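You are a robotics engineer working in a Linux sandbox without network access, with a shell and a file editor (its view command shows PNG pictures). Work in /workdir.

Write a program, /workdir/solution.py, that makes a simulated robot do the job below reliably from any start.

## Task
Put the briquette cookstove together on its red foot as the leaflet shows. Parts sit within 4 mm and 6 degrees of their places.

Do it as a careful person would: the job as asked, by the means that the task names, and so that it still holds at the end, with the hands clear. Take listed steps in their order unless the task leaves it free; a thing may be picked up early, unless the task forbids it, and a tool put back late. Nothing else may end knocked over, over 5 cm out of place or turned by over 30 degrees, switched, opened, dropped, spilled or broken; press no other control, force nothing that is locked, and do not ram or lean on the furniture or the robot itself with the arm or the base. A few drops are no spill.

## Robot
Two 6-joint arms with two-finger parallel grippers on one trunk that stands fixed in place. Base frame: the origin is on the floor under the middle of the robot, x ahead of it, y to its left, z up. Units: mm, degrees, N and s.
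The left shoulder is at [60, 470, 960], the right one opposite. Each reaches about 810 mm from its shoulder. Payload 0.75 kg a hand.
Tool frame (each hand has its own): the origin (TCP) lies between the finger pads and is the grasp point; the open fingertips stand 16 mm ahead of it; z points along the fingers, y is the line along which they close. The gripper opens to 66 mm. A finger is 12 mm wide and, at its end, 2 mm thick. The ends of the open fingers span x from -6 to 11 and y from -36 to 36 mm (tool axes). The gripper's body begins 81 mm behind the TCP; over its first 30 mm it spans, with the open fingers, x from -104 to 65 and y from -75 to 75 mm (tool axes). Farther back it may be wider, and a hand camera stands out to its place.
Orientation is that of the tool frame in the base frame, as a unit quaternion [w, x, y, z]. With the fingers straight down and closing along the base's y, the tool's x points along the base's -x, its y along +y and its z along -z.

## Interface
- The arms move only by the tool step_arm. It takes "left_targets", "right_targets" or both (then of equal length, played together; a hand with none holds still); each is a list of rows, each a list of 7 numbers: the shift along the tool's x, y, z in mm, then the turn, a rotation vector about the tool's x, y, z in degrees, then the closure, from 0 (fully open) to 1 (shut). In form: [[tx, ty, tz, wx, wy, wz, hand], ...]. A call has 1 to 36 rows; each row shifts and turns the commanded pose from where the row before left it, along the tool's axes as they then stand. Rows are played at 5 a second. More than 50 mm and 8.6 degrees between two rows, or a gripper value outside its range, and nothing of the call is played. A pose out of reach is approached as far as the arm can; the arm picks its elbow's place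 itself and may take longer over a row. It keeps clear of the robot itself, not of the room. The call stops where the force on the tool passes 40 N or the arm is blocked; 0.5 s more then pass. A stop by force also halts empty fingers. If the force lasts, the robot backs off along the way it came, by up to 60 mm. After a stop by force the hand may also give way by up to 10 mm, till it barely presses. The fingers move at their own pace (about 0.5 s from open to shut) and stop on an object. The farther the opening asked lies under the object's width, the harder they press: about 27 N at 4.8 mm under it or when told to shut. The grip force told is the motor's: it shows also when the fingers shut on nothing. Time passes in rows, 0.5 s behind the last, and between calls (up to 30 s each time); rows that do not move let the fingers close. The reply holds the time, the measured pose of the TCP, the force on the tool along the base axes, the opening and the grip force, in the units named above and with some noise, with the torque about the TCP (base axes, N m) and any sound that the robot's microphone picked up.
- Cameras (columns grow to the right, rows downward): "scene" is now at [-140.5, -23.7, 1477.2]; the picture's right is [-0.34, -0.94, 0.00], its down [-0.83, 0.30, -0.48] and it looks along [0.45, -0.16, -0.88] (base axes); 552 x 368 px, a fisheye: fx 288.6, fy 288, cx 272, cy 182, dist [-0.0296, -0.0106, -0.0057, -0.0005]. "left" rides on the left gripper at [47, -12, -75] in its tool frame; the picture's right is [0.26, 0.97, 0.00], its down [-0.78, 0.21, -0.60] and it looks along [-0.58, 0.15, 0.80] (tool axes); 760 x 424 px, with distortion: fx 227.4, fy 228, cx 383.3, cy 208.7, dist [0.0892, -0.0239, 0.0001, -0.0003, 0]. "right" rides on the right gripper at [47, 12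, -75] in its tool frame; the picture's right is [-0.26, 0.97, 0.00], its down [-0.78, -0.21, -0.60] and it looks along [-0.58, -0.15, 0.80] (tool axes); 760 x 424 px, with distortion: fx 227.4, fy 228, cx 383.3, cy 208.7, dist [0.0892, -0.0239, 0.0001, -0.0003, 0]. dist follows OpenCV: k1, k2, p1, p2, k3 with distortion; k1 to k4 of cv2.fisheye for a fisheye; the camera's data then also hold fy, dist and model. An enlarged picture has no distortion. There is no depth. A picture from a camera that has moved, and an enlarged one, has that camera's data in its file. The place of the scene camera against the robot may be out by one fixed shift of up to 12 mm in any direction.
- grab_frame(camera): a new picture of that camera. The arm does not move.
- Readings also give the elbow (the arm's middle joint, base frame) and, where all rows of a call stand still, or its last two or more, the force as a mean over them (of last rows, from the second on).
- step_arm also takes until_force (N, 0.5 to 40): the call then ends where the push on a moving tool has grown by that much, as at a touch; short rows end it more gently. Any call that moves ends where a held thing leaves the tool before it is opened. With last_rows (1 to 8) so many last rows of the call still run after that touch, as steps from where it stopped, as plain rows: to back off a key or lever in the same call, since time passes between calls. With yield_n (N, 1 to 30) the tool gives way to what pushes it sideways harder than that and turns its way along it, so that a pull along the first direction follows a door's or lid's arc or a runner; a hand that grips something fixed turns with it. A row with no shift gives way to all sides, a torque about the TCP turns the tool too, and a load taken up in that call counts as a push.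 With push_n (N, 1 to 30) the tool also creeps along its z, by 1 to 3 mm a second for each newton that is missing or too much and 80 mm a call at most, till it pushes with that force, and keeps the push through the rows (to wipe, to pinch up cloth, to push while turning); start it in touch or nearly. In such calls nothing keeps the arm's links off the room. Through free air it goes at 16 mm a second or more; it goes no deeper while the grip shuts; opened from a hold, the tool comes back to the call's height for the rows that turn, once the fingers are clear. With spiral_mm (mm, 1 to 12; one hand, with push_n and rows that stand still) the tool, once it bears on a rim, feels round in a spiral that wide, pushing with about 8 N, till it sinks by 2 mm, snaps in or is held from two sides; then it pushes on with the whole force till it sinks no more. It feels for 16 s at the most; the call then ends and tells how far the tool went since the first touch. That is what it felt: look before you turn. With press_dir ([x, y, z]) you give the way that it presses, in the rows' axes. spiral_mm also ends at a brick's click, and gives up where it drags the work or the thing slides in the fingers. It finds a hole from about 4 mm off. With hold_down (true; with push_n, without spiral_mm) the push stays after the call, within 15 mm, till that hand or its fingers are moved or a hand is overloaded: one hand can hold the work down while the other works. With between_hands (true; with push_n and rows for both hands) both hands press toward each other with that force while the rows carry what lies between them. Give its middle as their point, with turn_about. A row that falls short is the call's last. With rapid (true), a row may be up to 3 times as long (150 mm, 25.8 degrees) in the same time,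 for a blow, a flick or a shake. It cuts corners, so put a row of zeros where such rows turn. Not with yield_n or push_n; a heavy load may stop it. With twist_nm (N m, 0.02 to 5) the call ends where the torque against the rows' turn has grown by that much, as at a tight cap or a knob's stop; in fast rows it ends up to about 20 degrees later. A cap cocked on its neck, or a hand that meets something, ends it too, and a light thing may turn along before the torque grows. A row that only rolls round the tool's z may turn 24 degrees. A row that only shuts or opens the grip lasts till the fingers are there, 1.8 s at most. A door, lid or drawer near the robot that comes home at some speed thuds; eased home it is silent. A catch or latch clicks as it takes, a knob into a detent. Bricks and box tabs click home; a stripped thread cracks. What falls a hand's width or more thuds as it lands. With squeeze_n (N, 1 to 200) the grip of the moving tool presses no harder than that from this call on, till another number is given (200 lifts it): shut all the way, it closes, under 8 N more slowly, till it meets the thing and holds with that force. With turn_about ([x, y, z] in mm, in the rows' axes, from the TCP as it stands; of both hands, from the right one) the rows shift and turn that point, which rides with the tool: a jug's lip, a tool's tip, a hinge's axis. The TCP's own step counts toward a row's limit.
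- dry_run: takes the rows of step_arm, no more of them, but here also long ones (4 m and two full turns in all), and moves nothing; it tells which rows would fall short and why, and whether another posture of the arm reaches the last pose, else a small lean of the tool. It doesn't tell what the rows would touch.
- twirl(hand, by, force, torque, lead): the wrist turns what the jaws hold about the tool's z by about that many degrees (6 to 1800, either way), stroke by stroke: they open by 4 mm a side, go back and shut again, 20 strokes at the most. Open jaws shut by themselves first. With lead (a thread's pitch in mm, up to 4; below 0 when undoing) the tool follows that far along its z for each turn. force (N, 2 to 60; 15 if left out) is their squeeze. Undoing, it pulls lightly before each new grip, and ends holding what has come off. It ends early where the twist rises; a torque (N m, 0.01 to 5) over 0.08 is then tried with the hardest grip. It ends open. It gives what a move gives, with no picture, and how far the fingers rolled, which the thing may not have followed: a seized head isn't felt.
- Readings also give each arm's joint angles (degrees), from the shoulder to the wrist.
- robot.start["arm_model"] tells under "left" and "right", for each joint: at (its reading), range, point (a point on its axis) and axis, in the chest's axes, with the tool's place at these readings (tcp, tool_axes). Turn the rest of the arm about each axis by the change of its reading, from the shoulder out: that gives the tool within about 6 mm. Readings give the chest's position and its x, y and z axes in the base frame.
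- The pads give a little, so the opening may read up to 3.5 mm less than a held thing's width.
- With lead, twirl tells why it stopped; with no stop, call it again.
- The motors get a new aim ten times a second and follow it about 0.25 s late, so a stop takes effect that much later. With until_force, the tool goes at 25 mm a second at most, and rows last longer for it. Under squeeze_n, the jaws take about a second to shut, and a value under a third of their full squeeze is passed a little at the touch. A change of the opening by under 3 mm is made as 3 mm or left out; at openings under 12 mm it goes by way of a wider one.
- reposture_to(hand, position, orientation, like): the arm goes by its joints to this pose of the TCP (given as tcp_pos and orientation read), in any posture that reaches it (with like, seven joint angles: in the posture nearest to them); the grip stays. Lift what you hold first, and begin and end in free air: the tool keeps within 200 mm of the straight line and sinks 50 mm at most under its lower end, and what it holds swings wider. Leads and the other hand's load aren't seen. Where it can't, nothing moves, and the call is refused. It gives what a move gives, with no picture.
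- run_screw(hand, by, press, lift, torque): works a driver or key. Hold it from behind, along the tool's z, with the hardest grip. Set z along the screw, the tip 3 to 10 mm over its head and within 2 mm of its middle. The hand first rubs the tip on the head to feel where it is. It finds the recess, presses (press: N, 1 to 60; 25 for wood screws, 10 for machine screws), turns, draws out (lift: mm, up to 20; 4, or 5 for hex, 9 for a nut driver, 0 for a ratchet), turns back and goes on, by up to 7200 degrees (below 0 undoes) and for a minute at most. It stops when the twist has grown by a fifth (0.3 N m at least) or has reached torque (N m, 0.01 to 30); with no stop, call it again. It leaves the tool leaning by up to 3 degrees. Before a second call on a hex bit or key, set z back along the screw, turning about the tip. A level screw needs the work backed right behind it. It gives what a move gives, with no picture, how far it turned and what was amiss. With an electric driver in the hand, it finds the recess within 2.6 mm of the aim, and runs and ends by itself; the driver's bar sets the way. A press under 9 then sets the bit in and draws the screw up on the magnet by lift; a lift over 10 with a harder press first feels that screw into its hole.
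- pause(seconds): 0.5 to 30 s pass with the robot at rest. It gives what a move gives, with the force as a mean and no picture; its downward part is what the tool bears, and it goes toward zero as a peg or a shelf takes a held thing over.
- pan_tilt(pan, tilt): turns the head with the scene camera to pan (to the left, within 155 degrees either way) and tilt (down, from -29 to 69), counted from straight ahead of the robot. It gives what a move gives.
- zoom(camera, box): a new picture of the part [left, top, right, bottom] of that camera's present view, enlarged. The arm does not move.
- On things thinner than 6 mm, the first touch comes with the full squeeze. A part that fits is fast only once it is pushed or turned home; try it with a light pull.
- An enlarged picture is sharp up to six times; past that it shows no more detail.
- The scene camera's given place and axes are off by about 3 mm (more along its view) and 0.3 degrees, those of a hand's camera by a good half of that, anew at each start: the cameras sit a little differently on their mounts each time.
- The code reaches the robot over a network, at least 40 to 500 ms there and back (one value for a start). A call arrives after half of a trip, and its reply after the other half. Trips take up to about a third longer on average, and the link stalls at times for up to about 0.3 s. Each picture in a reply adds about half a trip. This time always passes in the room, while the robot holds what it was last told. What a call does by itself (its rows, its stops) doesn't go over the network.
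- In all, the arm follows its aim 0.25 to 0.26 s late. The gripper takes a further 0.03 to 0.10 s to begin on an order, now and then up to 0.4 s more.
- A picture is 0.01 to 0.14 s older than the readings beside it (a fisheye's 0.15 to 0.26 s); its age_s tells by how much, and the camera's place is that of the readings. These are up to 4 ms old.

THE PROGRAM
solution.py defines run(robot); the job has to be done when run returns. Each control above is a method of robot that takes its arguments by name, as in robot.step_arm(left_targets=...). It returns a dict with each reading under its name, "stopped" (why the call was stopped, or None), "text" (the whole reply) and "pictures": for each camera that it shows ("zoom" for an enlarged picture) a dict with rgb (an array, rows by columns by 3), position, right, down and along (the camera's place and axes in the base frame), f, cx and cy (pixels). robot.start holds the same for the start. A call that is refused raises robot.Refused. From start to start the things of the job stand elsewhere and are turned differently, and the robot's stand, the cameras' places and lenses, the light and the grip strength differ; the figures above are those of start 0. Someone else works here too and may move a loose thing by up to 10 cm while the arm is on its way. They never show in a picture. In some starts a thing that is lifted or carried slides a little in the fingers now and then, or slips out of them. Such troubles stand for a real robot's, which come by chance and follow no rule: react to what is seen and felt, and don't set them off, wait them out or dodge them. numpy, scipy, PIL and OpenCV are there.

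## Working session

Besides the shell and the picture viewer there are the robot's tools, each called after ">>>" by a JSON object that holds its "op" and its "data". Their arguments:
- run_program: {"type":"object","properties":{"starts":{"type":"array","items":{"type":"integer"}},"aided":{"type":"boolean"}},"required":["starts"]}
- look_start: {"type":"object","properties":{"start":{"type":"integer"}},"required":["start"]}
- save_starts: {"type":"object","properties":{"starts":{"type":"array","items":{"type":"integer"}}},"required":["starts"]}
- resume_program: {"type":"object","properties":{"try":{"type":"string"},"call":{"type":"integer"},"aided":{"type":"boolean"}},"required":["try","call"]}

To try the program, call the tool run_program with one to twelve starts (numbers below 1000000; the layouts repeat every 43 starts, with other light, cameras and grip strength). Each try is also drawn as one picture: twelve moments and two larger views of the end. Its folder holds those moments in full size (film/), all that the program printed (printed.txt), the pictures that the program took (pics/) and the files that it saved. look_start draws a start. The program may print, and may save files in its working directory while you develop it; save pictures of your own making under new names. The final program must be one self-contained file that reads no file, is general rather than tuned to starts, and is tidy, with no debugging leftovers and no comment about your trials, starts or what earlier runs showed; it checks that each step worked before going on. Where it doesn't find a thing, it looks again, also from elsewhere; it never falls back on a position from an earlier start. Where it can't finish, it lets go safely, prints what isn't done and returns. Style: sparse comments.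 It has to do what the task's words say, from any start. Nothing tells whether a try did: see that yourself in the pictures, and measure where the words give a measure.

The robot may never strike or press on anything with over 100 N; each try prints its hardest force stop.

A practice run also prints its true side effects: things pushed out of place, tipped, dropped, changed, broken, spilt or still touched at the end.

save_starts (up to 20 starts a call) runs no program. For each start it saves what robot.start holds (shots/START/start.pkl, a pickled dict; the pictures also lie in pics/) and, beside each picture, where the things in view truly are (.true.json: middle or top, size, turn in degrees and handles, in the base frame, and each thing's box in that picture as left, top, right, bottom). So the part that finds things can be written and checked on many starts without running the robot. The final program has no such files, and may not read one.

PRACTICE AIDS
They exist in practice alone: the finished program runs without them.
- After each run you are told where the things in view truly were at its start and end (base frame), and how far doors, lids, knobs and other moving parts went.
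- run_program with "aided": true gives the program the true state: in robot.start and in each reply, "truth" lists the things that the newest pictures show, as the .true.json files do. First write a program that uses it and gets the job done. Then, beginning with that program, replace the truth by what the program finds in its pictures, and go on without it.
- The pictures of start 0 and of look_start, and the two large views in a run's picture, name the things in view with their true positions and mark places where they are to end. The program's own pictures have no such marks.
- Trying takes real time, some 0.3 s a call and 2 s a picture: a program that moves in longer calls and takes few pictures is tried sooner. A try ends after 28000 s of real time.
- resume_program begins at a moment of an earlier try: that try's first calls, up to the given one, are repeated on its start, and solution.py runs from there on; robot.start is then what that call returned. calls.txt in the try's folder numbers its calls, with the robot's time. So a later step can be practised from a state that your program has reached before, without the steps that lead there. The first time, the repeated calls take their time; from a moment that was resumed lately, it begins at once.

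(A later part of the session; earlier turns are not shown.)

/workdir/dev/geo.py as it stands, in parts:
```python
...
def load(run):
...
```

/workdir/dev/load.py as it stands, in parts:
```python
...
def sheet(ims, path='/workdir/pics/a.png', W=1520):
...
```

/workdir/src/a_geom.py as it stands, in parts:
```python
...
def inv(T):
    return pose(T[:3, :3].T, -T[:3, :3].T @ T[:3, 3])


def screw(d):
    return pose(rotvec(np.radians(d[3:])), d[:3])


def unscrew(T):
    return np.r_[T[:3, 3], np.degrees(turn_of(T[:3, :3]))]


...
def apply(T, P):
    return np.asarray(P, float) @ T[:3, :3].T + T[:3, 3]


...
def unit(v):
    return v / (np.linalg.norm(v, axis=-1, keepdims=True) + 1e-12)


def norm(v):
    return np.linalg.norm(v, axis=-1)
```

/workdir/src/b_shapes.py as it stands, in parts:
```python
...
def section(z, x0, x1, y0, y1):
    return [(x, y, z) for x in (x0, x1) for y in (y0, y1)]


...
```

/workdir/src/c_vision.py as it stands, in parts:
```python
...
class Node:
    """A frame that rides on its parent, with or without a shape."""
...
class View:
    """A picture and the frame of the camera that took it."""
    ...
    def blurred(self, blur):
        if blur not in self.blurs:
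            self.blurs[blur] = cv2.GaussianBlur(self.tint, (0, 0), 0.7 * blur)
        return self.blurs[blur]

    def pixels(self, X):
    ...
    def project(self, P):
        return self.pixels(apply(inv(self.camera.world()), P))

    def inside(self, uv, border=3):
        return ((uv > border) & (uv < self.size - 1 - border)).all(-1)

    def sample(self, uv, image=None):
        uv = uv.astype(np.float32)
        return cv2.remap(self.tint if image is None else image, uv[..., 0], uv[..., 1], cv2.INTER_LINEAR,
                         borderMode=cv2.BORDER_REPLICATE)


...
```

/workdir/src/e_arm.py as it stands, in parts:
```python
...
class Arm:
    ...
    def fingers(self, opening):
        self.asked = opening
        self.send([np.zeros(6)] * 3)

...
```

>>> {"op": "run_program", "data": {"starts": [17,0,1,2,3,4,5,6]}}

```text
start 17: the program ran to its end; ended at 28 s after 22 calls; force stops 0; side effects: none; picture: runs/021_start17/film.png
truly, at the start (base frame, mm): stove foot middle [523.0, -60.0, 756.0], turned 146.0 degrees; ash cup middle [382.0, 165.0, 751.0], turned -44.0 degrees; pillar middle [372.0, 351.0, 778.0], turned -76.0 degrees; pillar middle [383.0, 305.0, 778.0], turned -76.0 degrees; pillar middle [394.0, 258.0, 778.0], turned -76.0 degrees; grate middle [645.0, 169.0, 749.0], turned -93.0 degrees; clay liner middle [502.0, 191.0, 776.0], turned -5.0 degrees; stove jacket middle [449.0, -502.0, 790.0], turned 121.0 degrees; top ring middle [671.0, -457.0, 755.0], turned -170.0 degrees; pot rest middle [391.0, -247.0, 770.0], turned -107.0 degrees; pot rest middle [377.0, -293.0, 770.0], turned -107.0 degrees; pot rest middle [363.0, -339.0, 770.0], turned -107.0 degrees; slotted holder middle [377.0, -293.0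, 751.0], turned -107.0 degrees; pillar block middle [383.0, 305.0, 753.0], turned -76.0 degrees
truly, at the end (base frame, mm): stove foot middle [523.0, -60.0, 756.0], turned 146.0 degrees; ash cup middle [382.0, 165.0, 751.0], turned -44.0 degrees; pillar middle [372.0, 351.0, 778.0], turned -76.0 degrees; pillar middle [383.0, 305.0, 778.0], turned -76.0 degrees; pillar middle [394.0, 258.0, 778.0], turned -76.0 degrees; grate middle [645.0, 169.0, 749.0], turned -93.0 degrees; clay liner middle [502.0, 191.0, 776.0], turned -5.0 degrees; stove jacket middle [449.0, -502.0, 790.0], turned 121.0 degrees; top ring middle [671.0, -457.0, 755.0], turned -170.0 degrees; pillar block middle [383.0, 305.0, 753.0], turned -76.0 degrees; slotted holder middle [377.0, -293.0, 751.0], turned -107.0 degrees

start 0: the program ran to its end; ended at 28 s after 22 calls; force stops 0; side effects: none; picture: runs/021_start0/film.png
truly, at the start (base frame, mm): stove foot middle [559.0, 2.0, 756.0], turned -93.0 degrees; ash cup middle [411.0, -43.0, 751.0], turned -24.0 degrees; pillar middle [402.0, 397.0, 778.0], turned -97.0 degrees; pillar middle [395.0, 349.0, 778.0], turned -97.0 degrees; pillar middle [389.0, 301.0, 778.0], turned -97.0 degrees; grate middle [614.0, 197.0, 749.0], turned 70.0 degrees; clay liner middle [622.0, 340.0, 776.0], turned -174.0 degrees; stove jacket middle [521.0, -171.0, 790.0], turned -87.0 degrees; top ring middle [581.0, -454.0, 755.0], turned -176.0 degrees; pot rest middle [375.0, -201.0, 770.0], turned -90.0 degrees; pot rest middle [375.0, -249.0, 770.0], turned -90.0 degrees; pot rest middle [374.0, -297.0, 770.0], turned -90.0 degrees; pillar block middle [395.0, 349.0, 753.0], turned -97.0 degrees; slotted holder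 middle [375.0, -249.0, 751.0], turned -90.0 degrees
truly, at the end (base frame, mm): stove foot middle [559.0, 2.0, 756.0], turned -93.0 degrees; ash cup middle [411.0, -43.0, 751.0], turned -24.0 degrees; pillar middle [402.0, 397.0, 778.0], turned -97.0 degrees; pillar middle [395.0, 349.0, 778.0], turned -97.0 degrees; pillar middle [389.0, 301.0, 778.0], turned -97.0 degrees; grate middle [614.0, 197.0, 749.0], turned 70.0 degrees; clay liner middle [622.0, 340.0, 776.0], turned -174.0 degrees; stove jacket middle [521.0, -171.0, 790.0], turned -87.0 degrees; top ring middle [581.0, -454.0, 755.0], turned -176.0 degrees; pot rest middle [375.0, -249.0, 770.0], turned -90.0 degrees; pot rest middle [374.0, -297.0, 770.0], turned -90.0 degrees; pillar block middle [395.0, 349.0, 753.0], turned -97.0 degrees

start 1: the program ran to its end; ended at 28 s after 22 calls; force stops 0; side effects: none; picture: runs/021_start1/film.png
truly, at the start (base frame, mm): stove foot middle [428.0, -20.0, 756.0], turned -97.0 degrees; ash cup middle [632.0, -67.0, 751.0], turned -164.0 degrees; pillar middle [362.0, 294.0, 778.0], turned -81.0 degrees; pillar middle [370.0, 246.0, 778.0], turned -81.0 degrees; pillar middle [378.0, 199.0, 778.0], turned -81.0 degrees; grate middle [513.0, 180.0, 749.0], turned -133.0 degrees; clay liner middle [538.0, 374.0, 776.0], turned 83.0 degrees; stove jacket middle [563.0, -244.0, 790.0], turned 17.0 degrees; top ring middle [585.0, -451.0, 755.0], turned -82.0 degrees; pot rest middle [356.0, -245.0, 770.0], turned -107.0 degrees; pot rest middle [342.0, -290.0, 770.0], turned -107.0 degrees; pot rest middle [328.0, -336.0, 770.0], turned -107.0 degrees; pillar block middle [370.0, 246.0, 753.0], turned -81.0 degrees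; slotted holder middle [342.0, -290.0, 751.0], turned -107.0 degrees
truly, at the end (base frame, mm): stove foot middle [428.0, -20.0, 756.0], turned -97.0 degrees; ash cup middle [632.0, -67.0, 751.0], turned -164.0 degrees; grate middle [513.0, 180.0, 749.0], turned -133.0 degrees; clay liner middle [538.0, 374.0, 776.0], turned 83.0 degrees; stove jacket middle [563.0, -244.0, 790.0], turned 17.0 degrees; top ring middle [585.0, -451.0, 755.0], turned -82.0 degrees; pot rest middle [342.0, -290.0, 770.0], turned -107.0 degrees; pot rest middle [328.0, -336.0, 770.0], turned -107.0 degrees; slotted holder middle [342.0, -290.0, 751.0], turned -107.0 degrees

start 2: the program ran to its end; ended at 21 s after 22 calls; force stops 0; side effects: none; picture: runs/021_start2/film.png
truly, at the start (base frame, mm): stove foot middle [534.0, -18.0, 756.0], turned 93.0 degrees; ash cup middle [385.0, -19.0, 751.0], turned 2.0 degrees; pillar middle [372.0, 343.0, 778.0], turned -66.0 degrees; pillar middle [392.0, 299.0, 778.0], turned -66.0 degrees; pillar middle [412.0, 256.0, 778.0], turned -66.0 degrees; grate middle [559.0, 210.0, 749.0], turned -125.0 degrees; clay liner middle [411.0, 478.0, 776.0], turned -59.0 degrees; stove jacket middle [547.0, -185.0, 790.0], turned -100.0 degrees; top ring middle [658.0, -403.0, 755.0], turned 170.0 degrees; pot rest middle [382.0, -222.0, 770.0], turned -76.0 degrees; pot rest middle [393.0, -268.0, 770.0], turned -76.0 degrees; pot rest middle [405.0, -315.0, 770.0], turned -76.0 degrees; pillar block middle [392.0, 299.0, 753.0], turned -66.0 degrees; slotted holder middle [393.0, -268.0, 751.0], turned -76.0 degrees
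truly, at the end (base frame, mm): stove foot middle [534.0, -18.0, 756.0], turned 93.0 degrees; ash cup middle [385.0, -19.0, 751.0], turned 2.0 degrees; pillar middle [372.0, 343.0, 778.0], turned -66.0 degrees; grate middle [559.0, 210.0, 749.0], turned -125.0 degrees; clay liner middle [411.0, 478.0, 776.0], turned -59.0 degrees; stove jacket middle [547.0, -185.0, 790.0], turned -100.0 degrees; top ring middle [658.0, -403.0, 755.0], turned 170.0 degrees; pot rest middle [382.0, -222.0, 770.0], turned -76.0 degrees; pot rest middle [393.0, -268.0, 770.0], turned -76.0 degrees; pot rest middle [405.0, -315.0, 770.0], turned -76.0 degrees; pillar block middle [392.0, 299.0, 753.0], turned -66.0 degrees; slotted holder middle [393.0, -268.0, 751.0], turned -76.0 degrees

start 3: the program ran to its end; ended at 24 s after 22 calls; force stops 0; side effects: none; picture: runs/021_start3/film.png
truly, at the start (base frame, mm): stove foot middle [545.0, 59.0, 756.0], turned -102.0 degrees; ash cup middle [289.0, 39.0, 751.0], turned 130.0 degrees; pillar middle [364.0, 476.0, 778.0], turned -86.0 degrees; pillar middle [367.0, 428.0, 778.0], turned -86.0 degrees; pillar middle [370.0, 380.0, 778.0], turned -86.0 degrees; grate middle [503.0, 291.0, 749.0], turned 74.0 degrees; clay liner middle [506.0, 435.0, 776.0], turned -57.0 degrees; stove jacket middle [472.0, -160.0, 790.0], turned 71.0 degrees; top ring middle [493.0, -437.0, 755.0], turned 171.0 degrees; pot rest middle [353.0, -127.0, 770.0], turned -88.0 degrees; pot rest middle [354.0, -175.0, 770.0], turned -88.0 degrees; pot rest middle [356.0, -222.0, 770.0], turned -88.0 degrees; pillar block middle [367.0, 428.0, 753.0], turned -86.0 degrees; slotted holder middle [354.0, -175.0, 751.0],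 turned -88.0 degrees
truly, at the end (base frame, mm): stove foot middle [545.0, 59.0, 756.0], turned -102.0 degrees; ash cup middle [289.0, 39.0, 751.0], turned 130.0 degrees; pillar middle [364.0, 476.0, 778.0], turned -86.0 degrees; pillar middle [367.0, 428.0, 778.0], turned -86.0 degrees; pillar middle [370.0, 380.0, 778.0], turned -86.0 degrees; grate middle [503.0, 291.0, 749.0], turned 74.0 degrees; clay liner middle [506.0, 435.0, 776.0], turned -57.0 degrees; stove jacket middle [472.0, -160.0, 790.0], turned 71.0 degrees; top ring middle [493.0, -437.0, 755.0], turned 171.0 degrees; pot rest middle [353.0, -127.0, 770.0], turned -88.0 degrees; pot rest middle [354.0, -175.0, 770.0], turned -88.0 degrees; pot rest middle [356.0, -222.0, 770.0], turned -88.0 degrees; pillar block middle [367.0, 428.0, 753.0], turned -86.0 degrees

start 4: the program ran to its end; ended at 21 s after 22 calls; force stops 0; side effects: none; picture: runs/021_start4/film.png
truly, at the start (base frame, mm): stove foot middle [464.0, -180.0, 756.0], turned 173.0 degrees; ash cup middle [627.0, -168.0, 751.0], turned -47.0 degrees; pillar middle [386.0, 282.0, 778.0], turned -66.0 degrees; pillar middle [424.0, 194.0, 778.0], turned -66.0 degrees; grate middle [612.0, 95.0, 749.0], turned -140.0 degrees; clay liner middle [437.0, -3.0, 776.0], turned 40.0 degrees; stove jacket middle [664.0, -298.0, 790.0], turned -157.0 degrees; top ring middle [540.0, -465.0, 755.0], turned -101.0 degrees; pot rest middle [403.0, -364.0, 770.0], turned -92.0 degrees; pot rest middle [401.0, -412.0, 770.0], turned -92.0 degrees; pot rest middle [399.0, -460.0, 770.0], turned -92.0 degrees; pillar block middle [405.0, 238.0, 753.0], turned -66.0 degrees; slotted holder middle [401.0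, -412.0, 751.0], turned -92.0 degrees
truly, at the end (base frame, mm): stove foot middle [464.0, -180.0, 756.0], turned 173.0 degrees; ash cup middle [627.0, -168.0, 751.0], turned -47.0 degrees; grate middle [612.0, 95.0, 749.0], turned -140.0 degrees; clay liner middle [437.0, -3.0, 776.0], turned 40.0 degrees; stove jacket middle [664.0, -298.0, 790.0], turned -157.0 degrees; top ring middle [540.0, -465.0, 755.0], turned -101.0 degrees; pot rest middle [403.0, -364.0, 770.0], turned -92.0 degrees; pot rest middle [401.0, -412.0, 770.0], turned -92.0 degrees; pot rest middle [399.0, -460.0, 770.0], turned -92.0 degrees; slotted holder middle [401.0, -412.0, 751.0], turned -92.0 degrees

start 5: the program ran to its end; ended at 27 s after 22 calls; force stops 0; side effects: none; picture: runs/021_start5/film.png
truly, at the start (base frame, mm): stove foot middle [586.0, -78.0, 756.0], turned -161.0 degrees; ash cup middle [428.0, 93.0, 751.0], turned 93.0 degrees; pillar middle [473.0, 267.0, 778.0], turned -122.0 degrees; pillar middle [448.0, 226.0, 778.0], turned -122.0 degrees; pillar middle [422.0, 185.0, 778.0], turned -122.0 degrees; grate middle [620.0, 169.0, 749.0], turned 108.0 degrees; clay liner middle [621.0, 348.0, 776.0], turned -85.0 degrees; stove jacket middle [413.0, -57.0, 790.0], turned 3.0 degrees; top ring middle [653.0, -398.0, 755.0], turned 76.0 degrees; pot rest middle [466.0, -247.0, 770.0], turned -119.0 degrees; pot rest middle [443.0, -289.0, 770.0], turned -119.0 degrees; pot rest middle [419.0, -331.0, 770.0], turned -119.0 degrees; pillar block middle [448.0, 226.0, 753.0], turned -122.0 degrees; slotted holder middle [443.0, -289.0, 751.0], turned -119.0 degrees
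truly, at the end (base frame, mm): stove foot middle [586.0, -78.0, 756.0], turned -161.0 degrees; ash cup middle [428.0, 93.0, 751.0], turned 93.0 degrees; pillar middle [473.0, 267.0, 778.0], turned -122.0 degrees; grate middle [620.0, 169.0, 749.0], turned 108.0 degrees; clay liner middle [621.0, 348.0, 776.0], turned -85.0 degrees; stove jacket middle [413.0, -57.0, 790.0], turned 3.0 degrees; top ring middle [653.0, -398.0, 755.0], turned 76.0 degrees; pot rest middle [466.0, -247.0, 770.0], turned -119.0 degrees; pot rest middle [443.0, -289.0, 770.0], turned -119.0 degrees; pot rest middle [419.0, -331.0, 770.0], turned -119.0 degrees; slotted holder middle [443.0, -289.0, 751.0], turned -119.0 degrees

start 6: the program ran to its end; ended at 28 s after 22 calls; force stops 0; side effects: none; picture: runs/021_start6/film.png
truly, at the start (base frame, mm): stove foot middle [523.0, -128.0, 756.0], turned -157.0 degrees; ash cup middle [350.0, -8.0, 751.0], turned -96.0 degrees; pillar middle [387.0, 325.0, 778.0], turned -104.0 degrees; pillar middle [376.0, 278.0, 778.0], turned -104.0 degrees; pillar middle [364.0, 232.0, 778.0], turned -104.0 degrees; grate middle [565.0, 98.0, 749.0], turned -84.0 degrees; clay liner middle [508.0, 349.0, 776.0], turned -135.0 degrees; stove jacket middle [640.0, -373.0, 790.0], turned 22.0 degrees; top ring middle [384.0, -570.0, 755.0], turned 20.0 degrees; pot rest middle [368.0, -295.0, 770.0], turned -108.0 degrees; pot rest middle [353.0, -340.0, 770.0], turned -108.0 degrees; pot rest middle [338.0, -386.0, 770.0], turned -108.0 degrees; pillar block middle [376.0, 278.0, 753.0], turned -104.0 degrees; slotted holder middle [353.0, -340.0, 751.0], turned -108.0 degrees
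truly, at the end (base frame, mm): stove foot middle [523.0, -128.0, 756.0], turned -157.0 degrees; ash cup middle [350.0, -8.0, 751.0], turned -96.0 degrees; pillar middle [387.0, 325.0, 778.0], turned -104.0 degrees; grate middle [565.0, 98.0, 749.0], turned -84.0 degrees; clay liner middle [508.0, 349.0, 776.0], turned -135.0 degrees; stove jacket middle [640.0, -373.0, 790.0], turned 22.0 degrees; top ring middle [384.0, -570.0, 755.0], turned 20.0 degrees; pot rest middle [353.0, -340.0, 770.0], turned -108.0 degrees; pot rest middle [338.0, -386.0, 770.0], turned -108.0 degrees; slotted holder middle [353.0, -340.0, 751.0], turned -108.0 degrees; pillar block middle [376.0, 278.0, 753.0], turned -104.0 degrees
```

```bash
cd /workdir
cat > dev/f1.py <<'EOF'
exec(open('/workdir/dev/load.py').read())
o = pickle.load(open('/workdir/runs/021_start17/fingers.pkl', 'rb'))
ims = []
for d in o:
    if not d['zoom'] or round(d['opening']) not in (66, 24, 25, 23): continue
    v = View(d['pic'], Node('c', d['mount'])); im = (255 * (d['pic']['rgb'] / 255.) ** .55).astype(np.uint8).copy()
    for s in (1, -1):
        Q = (np.array(section(16, -3, 6.5, 0, 2.5) + section(-30, -21, 22, 3, 27)) + [0, d['opening'] / 2, 0]) * [1, s, 1]
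        uv = v.project(Q)
        for a, b in ((0, 1), (0, 2), (1, 3), (2, 3), (0, 4), (1, 5), (2, 6), (3, 7)):
            cv2.line(im, tuple((uv[a] * 16).astype(int)), tuple((uv[b] * 16).astype(int)), (0, 255, 0), 1, cv2.LINE_AA, 4)
    ims.append(im[::-1, ::-1]); print(d['side'], d['opening'], d['pic']['f'], unscrew(d['mount']))
sheet(ims)
EOF
python dev/f1.py
```

```text
1 66.0 488.8 [ 48.9 -12.8 -74.1 -31.2 -23.9  72.4]
-1 66.0 482.5 [ 46.   12.9 -75.  -25.6 -33.4 100.7]
1 23.9 957.9 [ 48.9 -12.8 -74.1 -31.2 -23.9  72.4]
-1 23.9 961.1 [ 46.   12.9 -75.  -25.6 -33.4 100.7]
```

View /workdir/pics/a.png

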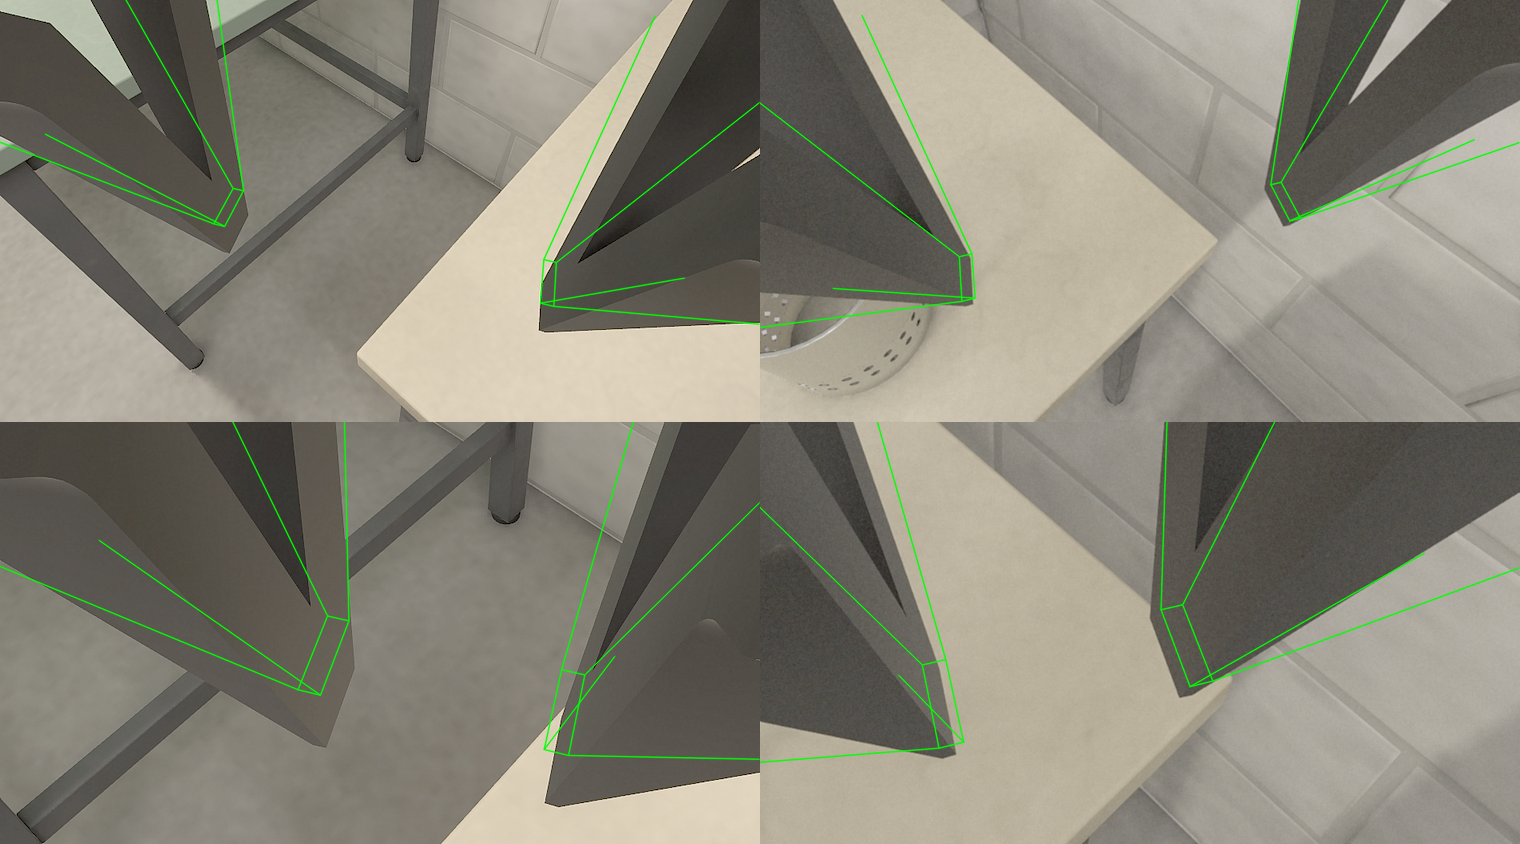

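```bash
cd /workdir && cat > dev/f2.py <<'EOF'
exec(open('/workdir/dev/load.py').read())
from scipy.optimize import least_squares
from scipy.sparse import lil_matrix
data = []
for i, s in enumerate((17, 0, 1, 2, 3, 4, 5, 6)):
    for d in pickle.load(open('/workdir/runs/021_start%d/fingers.pkl' % s, 'rb')):
        if d['zoom']:
            d['k'] = 2 * i + (d['side'] < 0); d['view'] = View(d['pic'], None); data.append(d)
ZU = -4
def corners(m): return np.array(section(m[0], m[1], m[2], m[3], m[4]) + section(ZU, m[5], m[6], m[7], m[8]))
m = np.array([16, -3, 6.5, 0, 2, -10.8, 13.2, 1, 12.]); E = np.zeros((16, 6))
def proj(d, s, m, e):
    Q = (corners(m) + [0, d['opening'] / 2, 0]) * [1, s, 1]
    return d['view'].pixels(apply(inv(d['mount'] @ screw(e)), Q))
def observe(reach):
    obs = []
    for d in data:
        v = d['view']; g = v.blurred(1)[..., 0]
        for s in (1, -1):
            uv = proj(d, s, m, E[d['k']]); hull = ConvexHull(uv).vertices; c = uv.mean(0)
            for a, b in zip(hull, np.roll(hull, -1)):
                if min(a, b) > 3 or norm(uv[a] - uv[b]) < 6: continue
                t = unit(uv[b] - uv[a]); n = t[::-1] * (1, -1); n *= np.sign(n @ (uv[a] - c))
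                for f in np.linspace(.15, .85, 8 if norm(uv[a] - uv[b]) > 25 else 2):
                    p = uv[a] + f * (uv[b] - uv[a])
                    if not v.inside(p, 5): continue
                    R = int(reach * v.f / 105) + 2; ss = np.arange(-R, R + 1.)
                    prof = v.sample((p + ss[:, None] * n)[None], g)[0]; gr = prof[2:] - prof[:-2]; k = gr[1:-1].argmax() + 1
                    if gr[k] < .08: continue
                    off = ss[k + 1] + np.clip((gr[k - 1] - gr[k + 1]) / (2 * min(gr[k - 1] - 2 * gr[k] + gr[k + 1], -1e-6)), -.5, .5)
                    obs.append((id(d), s, a, b, *(p + off * n)))
    return obs
D = {id(d): d for d in data}
def solve(obs, scale, free):
    global m, E
    groups = {}
    for o in obs: groups.setdefault(o[:2], []).append(o[2:])
    groups = {k: np.array(v) for k, v in groups.items()}
    m0 = m.copy()
    def res(x):
        mm, EE = x[:9], x[9:].reshape(16, 6); out = []
        for (i, s), g in groups.items():
            d = D[i]; uv = proj(d, s, mm, EE[d['k']]); a, b = uv[g[:, 0].astype(int)], uv[g[:, 1].astype(int)]
            t = unit(b - a); r = (g[:, 2] - a[:, 0]) * t[:, 1] - (g[:, 3] - a[:, 1]) * t[:, 0]
            r = r * 105 / d['view'].f / scale
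            out.append(r / np.sqrt(1 + r * r / 4) * .5)
        return np.concatenate(out + [(EE / (1.5, 1.5, 2.5, .2, .2, .2)).ravel(), (mm - m0) / free])
    r = least_squares(res, np.r_[m, E.ravel()], max_nfev=12)
    m, E = r.x[:9], r.x[9:].reshape(16, 6)
    rr = r.fun[:len(obs)] * 2 * scale
    print(len(obs), 'median |r| %.3f' % np.median(abs(rr)), m.round(2), flush=True)
np.set_printoptions(precision=2)
for reach, scale, free in ((8, 2, .3), (4, 1, 1), (2.5, .5, 3), (1.2, .25, 3), (.7, .15, 3)): solve(observe(reach), scale, free)
print(E, E.mean(0), E.std(0))
print('tool axes', np.array([d['mount'][:3, :3] @ E[d['k'], :3] for d in data[::1] if d['opening'] > 60]).round(1))
ims = []
for d in data[:8:1]:
    if round(d['opening']) not in (66, 8, 7, 9): continue
    im = (255 * (d['pic']['rgb'] / 255.) ** .55).astype(np.uint8).copy()
    for s in (1, -1):
        uv = proj(d, s, m, E[d['k']])
        for a, b in ((0, 1), (0, 2), (1, 3), (2, 3), (0, 4), (1, 5), (2, 6), (3, 7)):
            cv2.line(im, tuple((uv[a] * 16).astype(int)), tuple((uv[b] * 16).astype(int)), (0, 255, 0), 1, cv2.LINE_AA, 4)
    ims.append(im[::-1, ::-1])
sheet(ims); pickle.dump((m, E), open('/workdir/dev/finger_fit.pkl', 'wb'))
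EOF
time python dev/f2.py
```

```text
3316 median |r| 0.274 [ 16.55  -2.78   7.23  -0.11   2.01 -10.43  12.17   1.96  11.68]
3449 median |r| 0.067 [ 17.25  -2.12   7.95  -0.14   1.62 -10.1   11.98   2.26  11.44]
3250 median |r| 0.043 [17.26 -1.76  8.23 -0.12  1.5  -9.53 12.24  2.07 11.42]
3218 median |r| 0.036 [17.26 -1.74  8.26 -0.11  1.49 -9.34 12.27  2.   11.42]
3198 median |r| 0.032 [17.26 -1.73  8.26 -0.11  1.5  -9.3  12.28  1.98 11.41]
[[ 0.53  3.69 -1.98 -0.09  0.07  0.16]
 [-1.37 -0.83 -1.14 -0.06  0.01  0.13]
 [-0.43 -0.31  2.69 -0.08  0.1  -0.24]
 [-1.68  0.61  1.73 -0.03  0.07 -0.12]
 [ 1.99  0.11 -0.84 -0.04  0.12 -0.05]
 [ 0.85  1.65  4.04 -0.05  0.    0.1 ]
 [ 1.39  2.    2.81 -0.05  0.14  0.09]
 [ 0.11  0.41 -1.51  0.07  0.01  0.04]
 [-1.13 -1.95 -1.54  0.06  0.07  0.16]
 [-1.37  0.11 -1.48  0.04  0.06  0.02]
 [-0.36 -1.88  1.99  0.14 -0.05 -0.01]
 [ 0.58  0.38  0.98 -0.02 -0.07  0.01]
 [-0.2   0.08 -1.76  0.01  0.12 -0.1 ]
 [ 2.74 -1.81  0.46  0.    0.14 -0.12]
 [-0.58 -1.23 -1.43  0.06  0.04 -0.06]
 [ 1.13 -0.98 -2.89  0.08  0.11  0.1 ]] [0.14 0.   0.01 0.   0.06 0.01] [1.23 1.48 2.03 0.06 0.06 0.11]
tool axes [[-1.6  1.  -3.8]
 [ 1.7 -1.  -0.4]
 [-1.4 -0.1  2.4]
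 [-1.  -2.   1. ]
 [ 0.9  1.8 -0.7]
 [-3.8 -0.1  2.3]
 [-2.8  2.2  1.1]
 [ 0.5  0.3 -1.5]
 [ 2.1 -1.7 -0.1]
 [ 1.1 -1.1 -1.3]
 [ 0.2 -0.4  2.7]
 [-1.   0.3  0.6]
 [ 0.9 -0.4 -1.5]
 [ 0.4  3.   1.4]
 [ 1.6 -1.  -0.4]
 [ 2.1  1.7 -1.7]]
real	0m27.914s
user	0m30.038s
sys	0m0.476s
```

```bash
cd /workdir && ls && wc -l src/* dev/hook.py && cat mk.sh && cat src/a_geom.py src/b_shapes.py
```

```text
bak
dev
lay.py
mk.sh
pics
runs
shots
solution.py
src
src_old
start0
   97 src/a_geom.py
  195 src/b_shapes.py
  341 src/c_vision.py
   46 src/d_table.py
  210 src/e_arm.py
  299 src/f_bench.py
  510 src/g_job.py
   93 dev/hook.py
 1791 total
#!/bin/bash
cd /workdir; cat src/[a-y]_*.py > solution.py
[ "$1" = final ] || cat dev/hook.py $@ >> solution.py
python -c "import ast;ast.parse(open('/workdir/solution.py').read())"
"""Assembles the ring briquette cookstove: all parts are located by fitting their edges in the cameras' pictures."""
from collections import Counter, namedtuple
from contextlib import suppress
from itertools import product

import cv2
import numpy as np
from scipy.spatial import ConvexHull
from scipy.spatial.transform import Rotation

TABLE = 740.0
UP = np.array([0.0, 0.0, 1.0])


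# ---------------------------------------------------------------- geometry

def rotvec(v):
    return cv2.Rodrigues(np.asarray(v, float).reshape(3, 1))[0]


def turn_of(R):
    return Rotation.from_matrix(R).as_rotvec()


def rot_z(deg):
    c, s = np.cos(np.radians(deg)), np.sin(np.radians(deg))
    return np.array([[c, -s, 0], [s, c, 0], [0, 0, 1.0]])


def rot_y(deg):
    c, s = np.cos(np.radians(deg)), np.sin(np.radians(deg))
    return np.array([[c, 0, s], [0, 1.0, 0], [-s, 0, c]])


def pose(R=None, p=(0, 0, 0)):
    T = np.eye(4)
    T[:3, 3] = p
    if R is not None:
        T[:3, :3] = R
    return T


def flat(x, y, z, yaw=0.0):
    return pose(rot_z(yaw), (x, y, z))


def inv(T):
    return pose(T[:3, :3].T, -T[:3, :3].T @ T[:3, 3])


def screw(d):
    return pose(rotvec(np.radians(d[3:])), d[:3])


def unscrew(T):
    return np.r_[T[:3, 3], np.degrees(turn_of(T[:3, :3]))]


def adjoint(T):
    R = T[:3, :3]
    return np.block([[R, np.radians(np.cross(T[:3, 3], R.T).T)], [np.zeros((3, 3)), R]])


def apply(T, P):
    return np.asarray(P, float) @ T[:3, :3].T + T[:3, 3]


def shifted(T, d):
    return pose(T[:3, :3], T[:3, 3] + d)


def yaw_of(T):
    return np.degrees(np.arctan2(T[1, 0] - T[0, 1], T[0, 0] + T[1, 1]))


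def lean_of(T):
    return np.degrees(np.arccos(np.clip(T[2, 2], -1, 1)))


def bearing(d):
    return np.degrees(np.arctan2(d[1], d[0]))


def polar(r, deg, z=0.0):
    return np.array([r * np.cos(np.radians(deg)), r * np.sin(np.radians(deg)), z])


def wrap(deg, period=360.0):
    return (deg + period / 2) % period - period / 2


def unit(v):
    return v / (np.linalg.norm(v, axis=-1, keepdims=True) + 1e-12)


def norm(v):
    return np.linalg.norm(v, axis=-1)


# ---------------------------------------------------------------- shapes of the parts

BARE, BLACK, RED, WOOD, CLAY, BRASS, STEEL, ROBOT = range(8)
# Brightness, red over green and green over blue of each material, as logarithms against the table's.
TINT = np.array([[0, 0, 0], [-1.2, -0.07, -0.2], [-0.85, 0.55, -0.15], [-0.4, 0.2, 0.25], [-0.3, 0.2, 0.08],
                 [-0.5, 0.2, 0.6], [-0.15, -0.03, -0.1], [-1.4, -0.07, -0.2]])
CHANNELS = np.array([1.0, 1.6, 1.3])


class Shape:
    """Solids (tubes along z, convex blocks) with the edges that a camera can see on them."""

    def __init__(self, material):
        self.material = material
        self.tubes, self.blocks, self.rings, self.lines, self.walls = [], [], [], [], []
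        self.corners = np.zeros((0, 3))

    def tube(self, outer, inner, z0, z1, at=(0, 0), material=None, rings=None, wall=True):
        self.tubes.append((at[0], at[1], outer, inner, z0, z1, self.material if material is None else material))
        if rings is None:
            rings = [(outer, z0), (outer, z1)] + ([(inner, z1)] if inner else [])
        self.rings += [(at[0], at[1], r, z) for r, z in rings]
        if wall:
            self.walls.append((at[0], at[1], outer, z0, z1))
        return self.enclose([polar(outer * 1.05, a, z) + [at[0], at[1], 0] for a in range(0, 360, 30) for z in (z0, z1)])

    def block(self, points):
        planes = np.unique(ConvexHull(points).equations.round(4), axis=0)
        self.blocks.append((planes, self.material))
        return self.enclose(points)

    def box(self, size, z0, z1, T=np.eye(4)):
        x, y = size[0] / 2, size[1] / 2
        low, high = (apply(T, [(x, y, z), (-x, y, z), (-x, -y, z), (x, -y, z)]) for z in (z0, z1))
        self.lines += list(zip(low, high))
        return self.loop(low).loop(high).block(np.vstack([low, high]))

    def slot(self, size, z, T):
        x, y = size[0] / 2, size[1] / 2
        return self.loop(apply(T, [(x, y, z), (-x, y, z), (-x, -y, z), (x, -y, z)]))

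    def loop(self, points):
        points = np.array(points, float)
        self.lines += list(zip(points, np.roll(points, 1, 0)))
        return self

    def enclose(self, points):
        self.corners = np.vstack([self.corners, points])
        self.centre = (self.corners.min(0) + self.corners.max(0)) / 2
        self.radius = norm(self.corners - self.centre).max()
        self.height = self.corners[:, 2].max()
        return self

    def edges(self, eye, gap):
        """Points along the edges and outlines as seen from eye, their tangents, and which edge each lies on."""
        P, D = [], []
        for x, y, r, z in self.rings:
            n = max(10, int(2 * np.pi * r / gap))
            a = (np.arange(n) + 0.5) * 2 * np.pi / n
            P.append(np.c_[x + r * np.cos(a), y + r * np.sin(a), np.full(n, z)])
            D.append(np.c_[-np.sin(a), np.cos(a), np.zeros(n)])
        lines = list(self.lines)
        for x, y, r, z0, z1 in self.walls:
            d = eye[:2] - (x, y)
            if norm(d) > r * 1.02:
                for side in (1, -1):
                    p = polar(r, bearing(d) + side * np.degrees(np.arccos(r / norm(d)))) + [x, y, 0]
                    lines.append((p + z0 * UP, p + z1 * UP))
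        for a, b in lines:
            n = max(1, int(norm(b - a) / gap))
            P.append(a + (b - a) * ((np.arange(n) + 0.5) / n)[:, None])
            D.append(np.tile(unit(b - a), (n, 1)))
        return np.vstack(P), np.vstack(D), np.repeat(np.arange(len(P)), [len(p) for p in P])

    def cast(self, eye, rays, grow=0.0):
        """Where along each ray it first meets the shape (grown by so much), and the material there."""
        best, what = np.full(len(rays), np.inf), np.zeros(len(rays), int)

        def meet(t0, t1, material):
            t = np.where((t0 < t1) & (t0 > 0), t0, np.inf)
            what[t < best] = material
            np.minimum(best, t, out=best)

        dz = np.where(np.abs(rays[:, 2]) < 1e-9, 1e-9, rays[:, 2])
        aa = rays[:, 0] ** 2 + rays[:, 1] ** 2 + 1e-12
        for x, y, outer, inner, z0, z1, material in self.tubes:
            o = eye[:2] - (x, y)
            mid = -(rays[:, :2] @ o) / aa
            miss = o @ o - mid ** 2 * aa
            half = np.sqrt(np.maximum((outer + grow) ** 2 - miss, 0) / aa)
            za, zb = (z0 - grow - eye[2]) / dz, (z1 + grow - eye[2]) / dz
            t0, t1 = np.maximum(np.minimum(za, zb), mid - half), np.minimum(np.maximum(za, zb), mid + half)
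            if inner > max(grow, 0):
                hole = np.sqrt(np.maximum((inner - grow) ** 2 - miss, 0) / aa)
                meet(t0, np.minimum(t1, mid - hole), material)
                t0 = np.maximum(t0, mid + hole)
            meet(t0, t1, material)
        for planes, material in self.blocks:
            slope = rays @ planes[:, :3].T
            slope[np.abs(slope) < 1e-9] = 1e-9
            t = (grow - planes[:, 3] - planes[:, :3] @ eye) / slope
            meet(np.where(slope < 0, t, -np.inf).max(1), np.where(slope > 0, t, np.inf).min(1), material)
        return best, what

    def distance(self, P):
        best = np.full(len(P), np.inf)
        for x, y, outer, inner, z0, z1, _ in self.tubes:
            r = np.hypot(P[:, 0] - x, P[:, 1] - y)
            a = np.maximum(r - outer, inner - r) if inner else r - outer
            b = np.maximum(z0 - P[:, 2], P[:, 2] - z1)
            best = np.minimum(best, np.where((a > 0) & (b > 0), np.hypot(a, b), np.maximum(a, b)))
        for planes, _ in self.blocks:
            best = np.minimum(best, (P @ planes[:, :3].T + planes[:, 3]).max(1))
        return best

    def skin(self, gap):
        """Points spread over the surface."""
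        axes = [np.arange(a - gap / 4, b + gap, gap) for a, b in zip(self.corners.min(0), self.corners.max(0))]
        P = np.stack(np.meshgrid(*axes), -1).reshape(-1, 3)
        P = P[np.abs(self.distance(P)) < 0.6 * gap]
        for _ in range(3):
            d = self.distance(P)
            P = P - d[:, None] * unit(np.stack([self.distance(P + 0.01 * e) - d for e in np.eye(3)], 1))
        return P


THIRDS = (0, 120, 240)
SOCKET_RADIUS, SLOT_RADIUS, RACK_PITCH = 60.2, 40.0, 48.0


def make_shapes():
    foot = Shape(RED).tube(80, 0, 0, 14.4, rings=[(80, 0.5), (80, 13.3)])
    foot.tube(34.1, 30.3, 14, 17.6, material=BLACK, rings=[(34.1, 14.7), (34.1, 17.5), (30.3, 16.8), (30.3, 15.3)], wall=False)
    grate = Shape(BLACK).tube(52, 0, 0, 5, wall=False).tube(45, 39.5, 15, 18, rings=[], wall=False)
    grate.tube(46.4, 38.1, 5, 15.7, rings=[(46.4, 5), (46.4, 15.7), (38.1, 15.4), (38.1, 5)])
    ring = Shape(BLACK).tube(45.6, 40, 0, 8.5, rings=[(45.6, 0)], wall=False)
    ring.tube(56, 18, 8.5, 13.1, rings=[(56, 8.5), (56, 13.1)]).tube(22, 18, 13.1, 31)
    for a in THIRDS:
        at = polar(SOCKET_RADIUS, a)
        foot.tube(11, 6.3, 14, 32, at, BLACK, rings=[(11, 14.7), (11, 32), (6.1, 31.3)])
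        grate.tube(11.4, 4.7, 0, 4.6, at)
        T = pose(rot_z(a), polar(SLOT_RADIUS, a))
        ring.box((26.6, 12.4), 13.1, 26, T).slot((22.5, 6.4), 25.3, T)
    rest = Shape(STEEL)
    half = [(10.1, 0), (10.1, 18.5), (21, 30.3), (21, 39.7)]
    outline = np.array(half + [(-x, z) for x, z in half[::-1]])
    faces = [np.c_[outline[:, 0], np.full(8, y), outline[:, 1]] for y in (-3, 3)]
    rest.loop(faces[0]).loop(faces[1]).lines.extend(zip(*faces))
    rest.block(np.vstack([f[1:7] for f in faces])).block(np.vstack([f[[0, 1, 6, 7]] for f in faces]))
    pillar = Shape(BRASS).tube(5.8, 0, 0, 50.7).tube(3.7, 0, 50.7, 62.3, rings=[])
    pillar.tube(2.6, 0, 62.3, 64, rings=[(2.5, 64)], wall=False)
    block = Shape(WOOD).box((55, 150), 0, 26)
    holder = Shape(WOOD).box((55, 150), 0, 10)
    for k in (-1, 0, 1):
        block.rings.append((0, k * RACK_PITCH, 7, 26))
        holder.box((32, 17.5), 10, 22, flat(0, k * RACK_PITCH, 0))
    shapes = dict(
        foot=foot, grate=grate, ring=ring, rest=rest, block=block, holder=holder,
        cup=Shape(STEEL).tube(29, 26.2, 0, 22).tube(27, 0, 0, 3, rings=[], wall=False),
        pillar=pillar,
        liner=Shape(CLAY).tube(37, 29, 0, 72),
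        jacket=Shape(STEEL).tube(50, 47, 0, 100))
    for shape in shapes.values():
        shape.points = shape.skin(np.clip(shape.radius / 9, 4, 8))
    return shapes


def section(z, x0, x1, y0, y1):
    return [(x, y, z) for x in (x0, x1) for y in (y0, y1)]


def make_finger(side):
    cuts = [section(16, -3, 6.5, 0, 2.5), section(-30, -21, 22, 3, 27), section(-50, -30, 33, 4, 33),
            section(-59, -30, 33, 5, 33), section(-60, -23, 24, 5, 31), section(-81, -23, 24, 5, 31)]
    tip, stem = (np.vstack(group) * [1, side, 1] for group in (cuts[:2], cuts[1:4]))
    finger = Shape(ROBOT).block(tip).block(stem).block(np.vstack(cuts[4:]) * [1, side, 1])
    finger.points = np.vstack([tip, Shape(ROBOT).block(tip).skin(4), Shape(ROBOT).block(stem).skin(9)])
    return finger


def make_palm(side):
    palm = Shape(ROBOT)
    for z0, z1, *rest in ((-81, -113, -24, 24, -78, 78), (-113, -220, -30, 30, -30, 30), (-88, -140, -106, -58, -23, 23),
                          (-115, -145, -60, -30, -15, 15), (-72, -100, 42, 67, *sorted((-side * 2, -side * 26)))):
        palm.block(np.array(section(z0, *rest) + section(z1, *rest)))
    palm.points = np.vstack([palm.corners, palm.skin(16)])
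    return palm


def make_link(length, radius):
    link = Shape(ROBOT).tube(radius, 0, -20, length + 20)
    link.points = link.skin(30)
    return link
```

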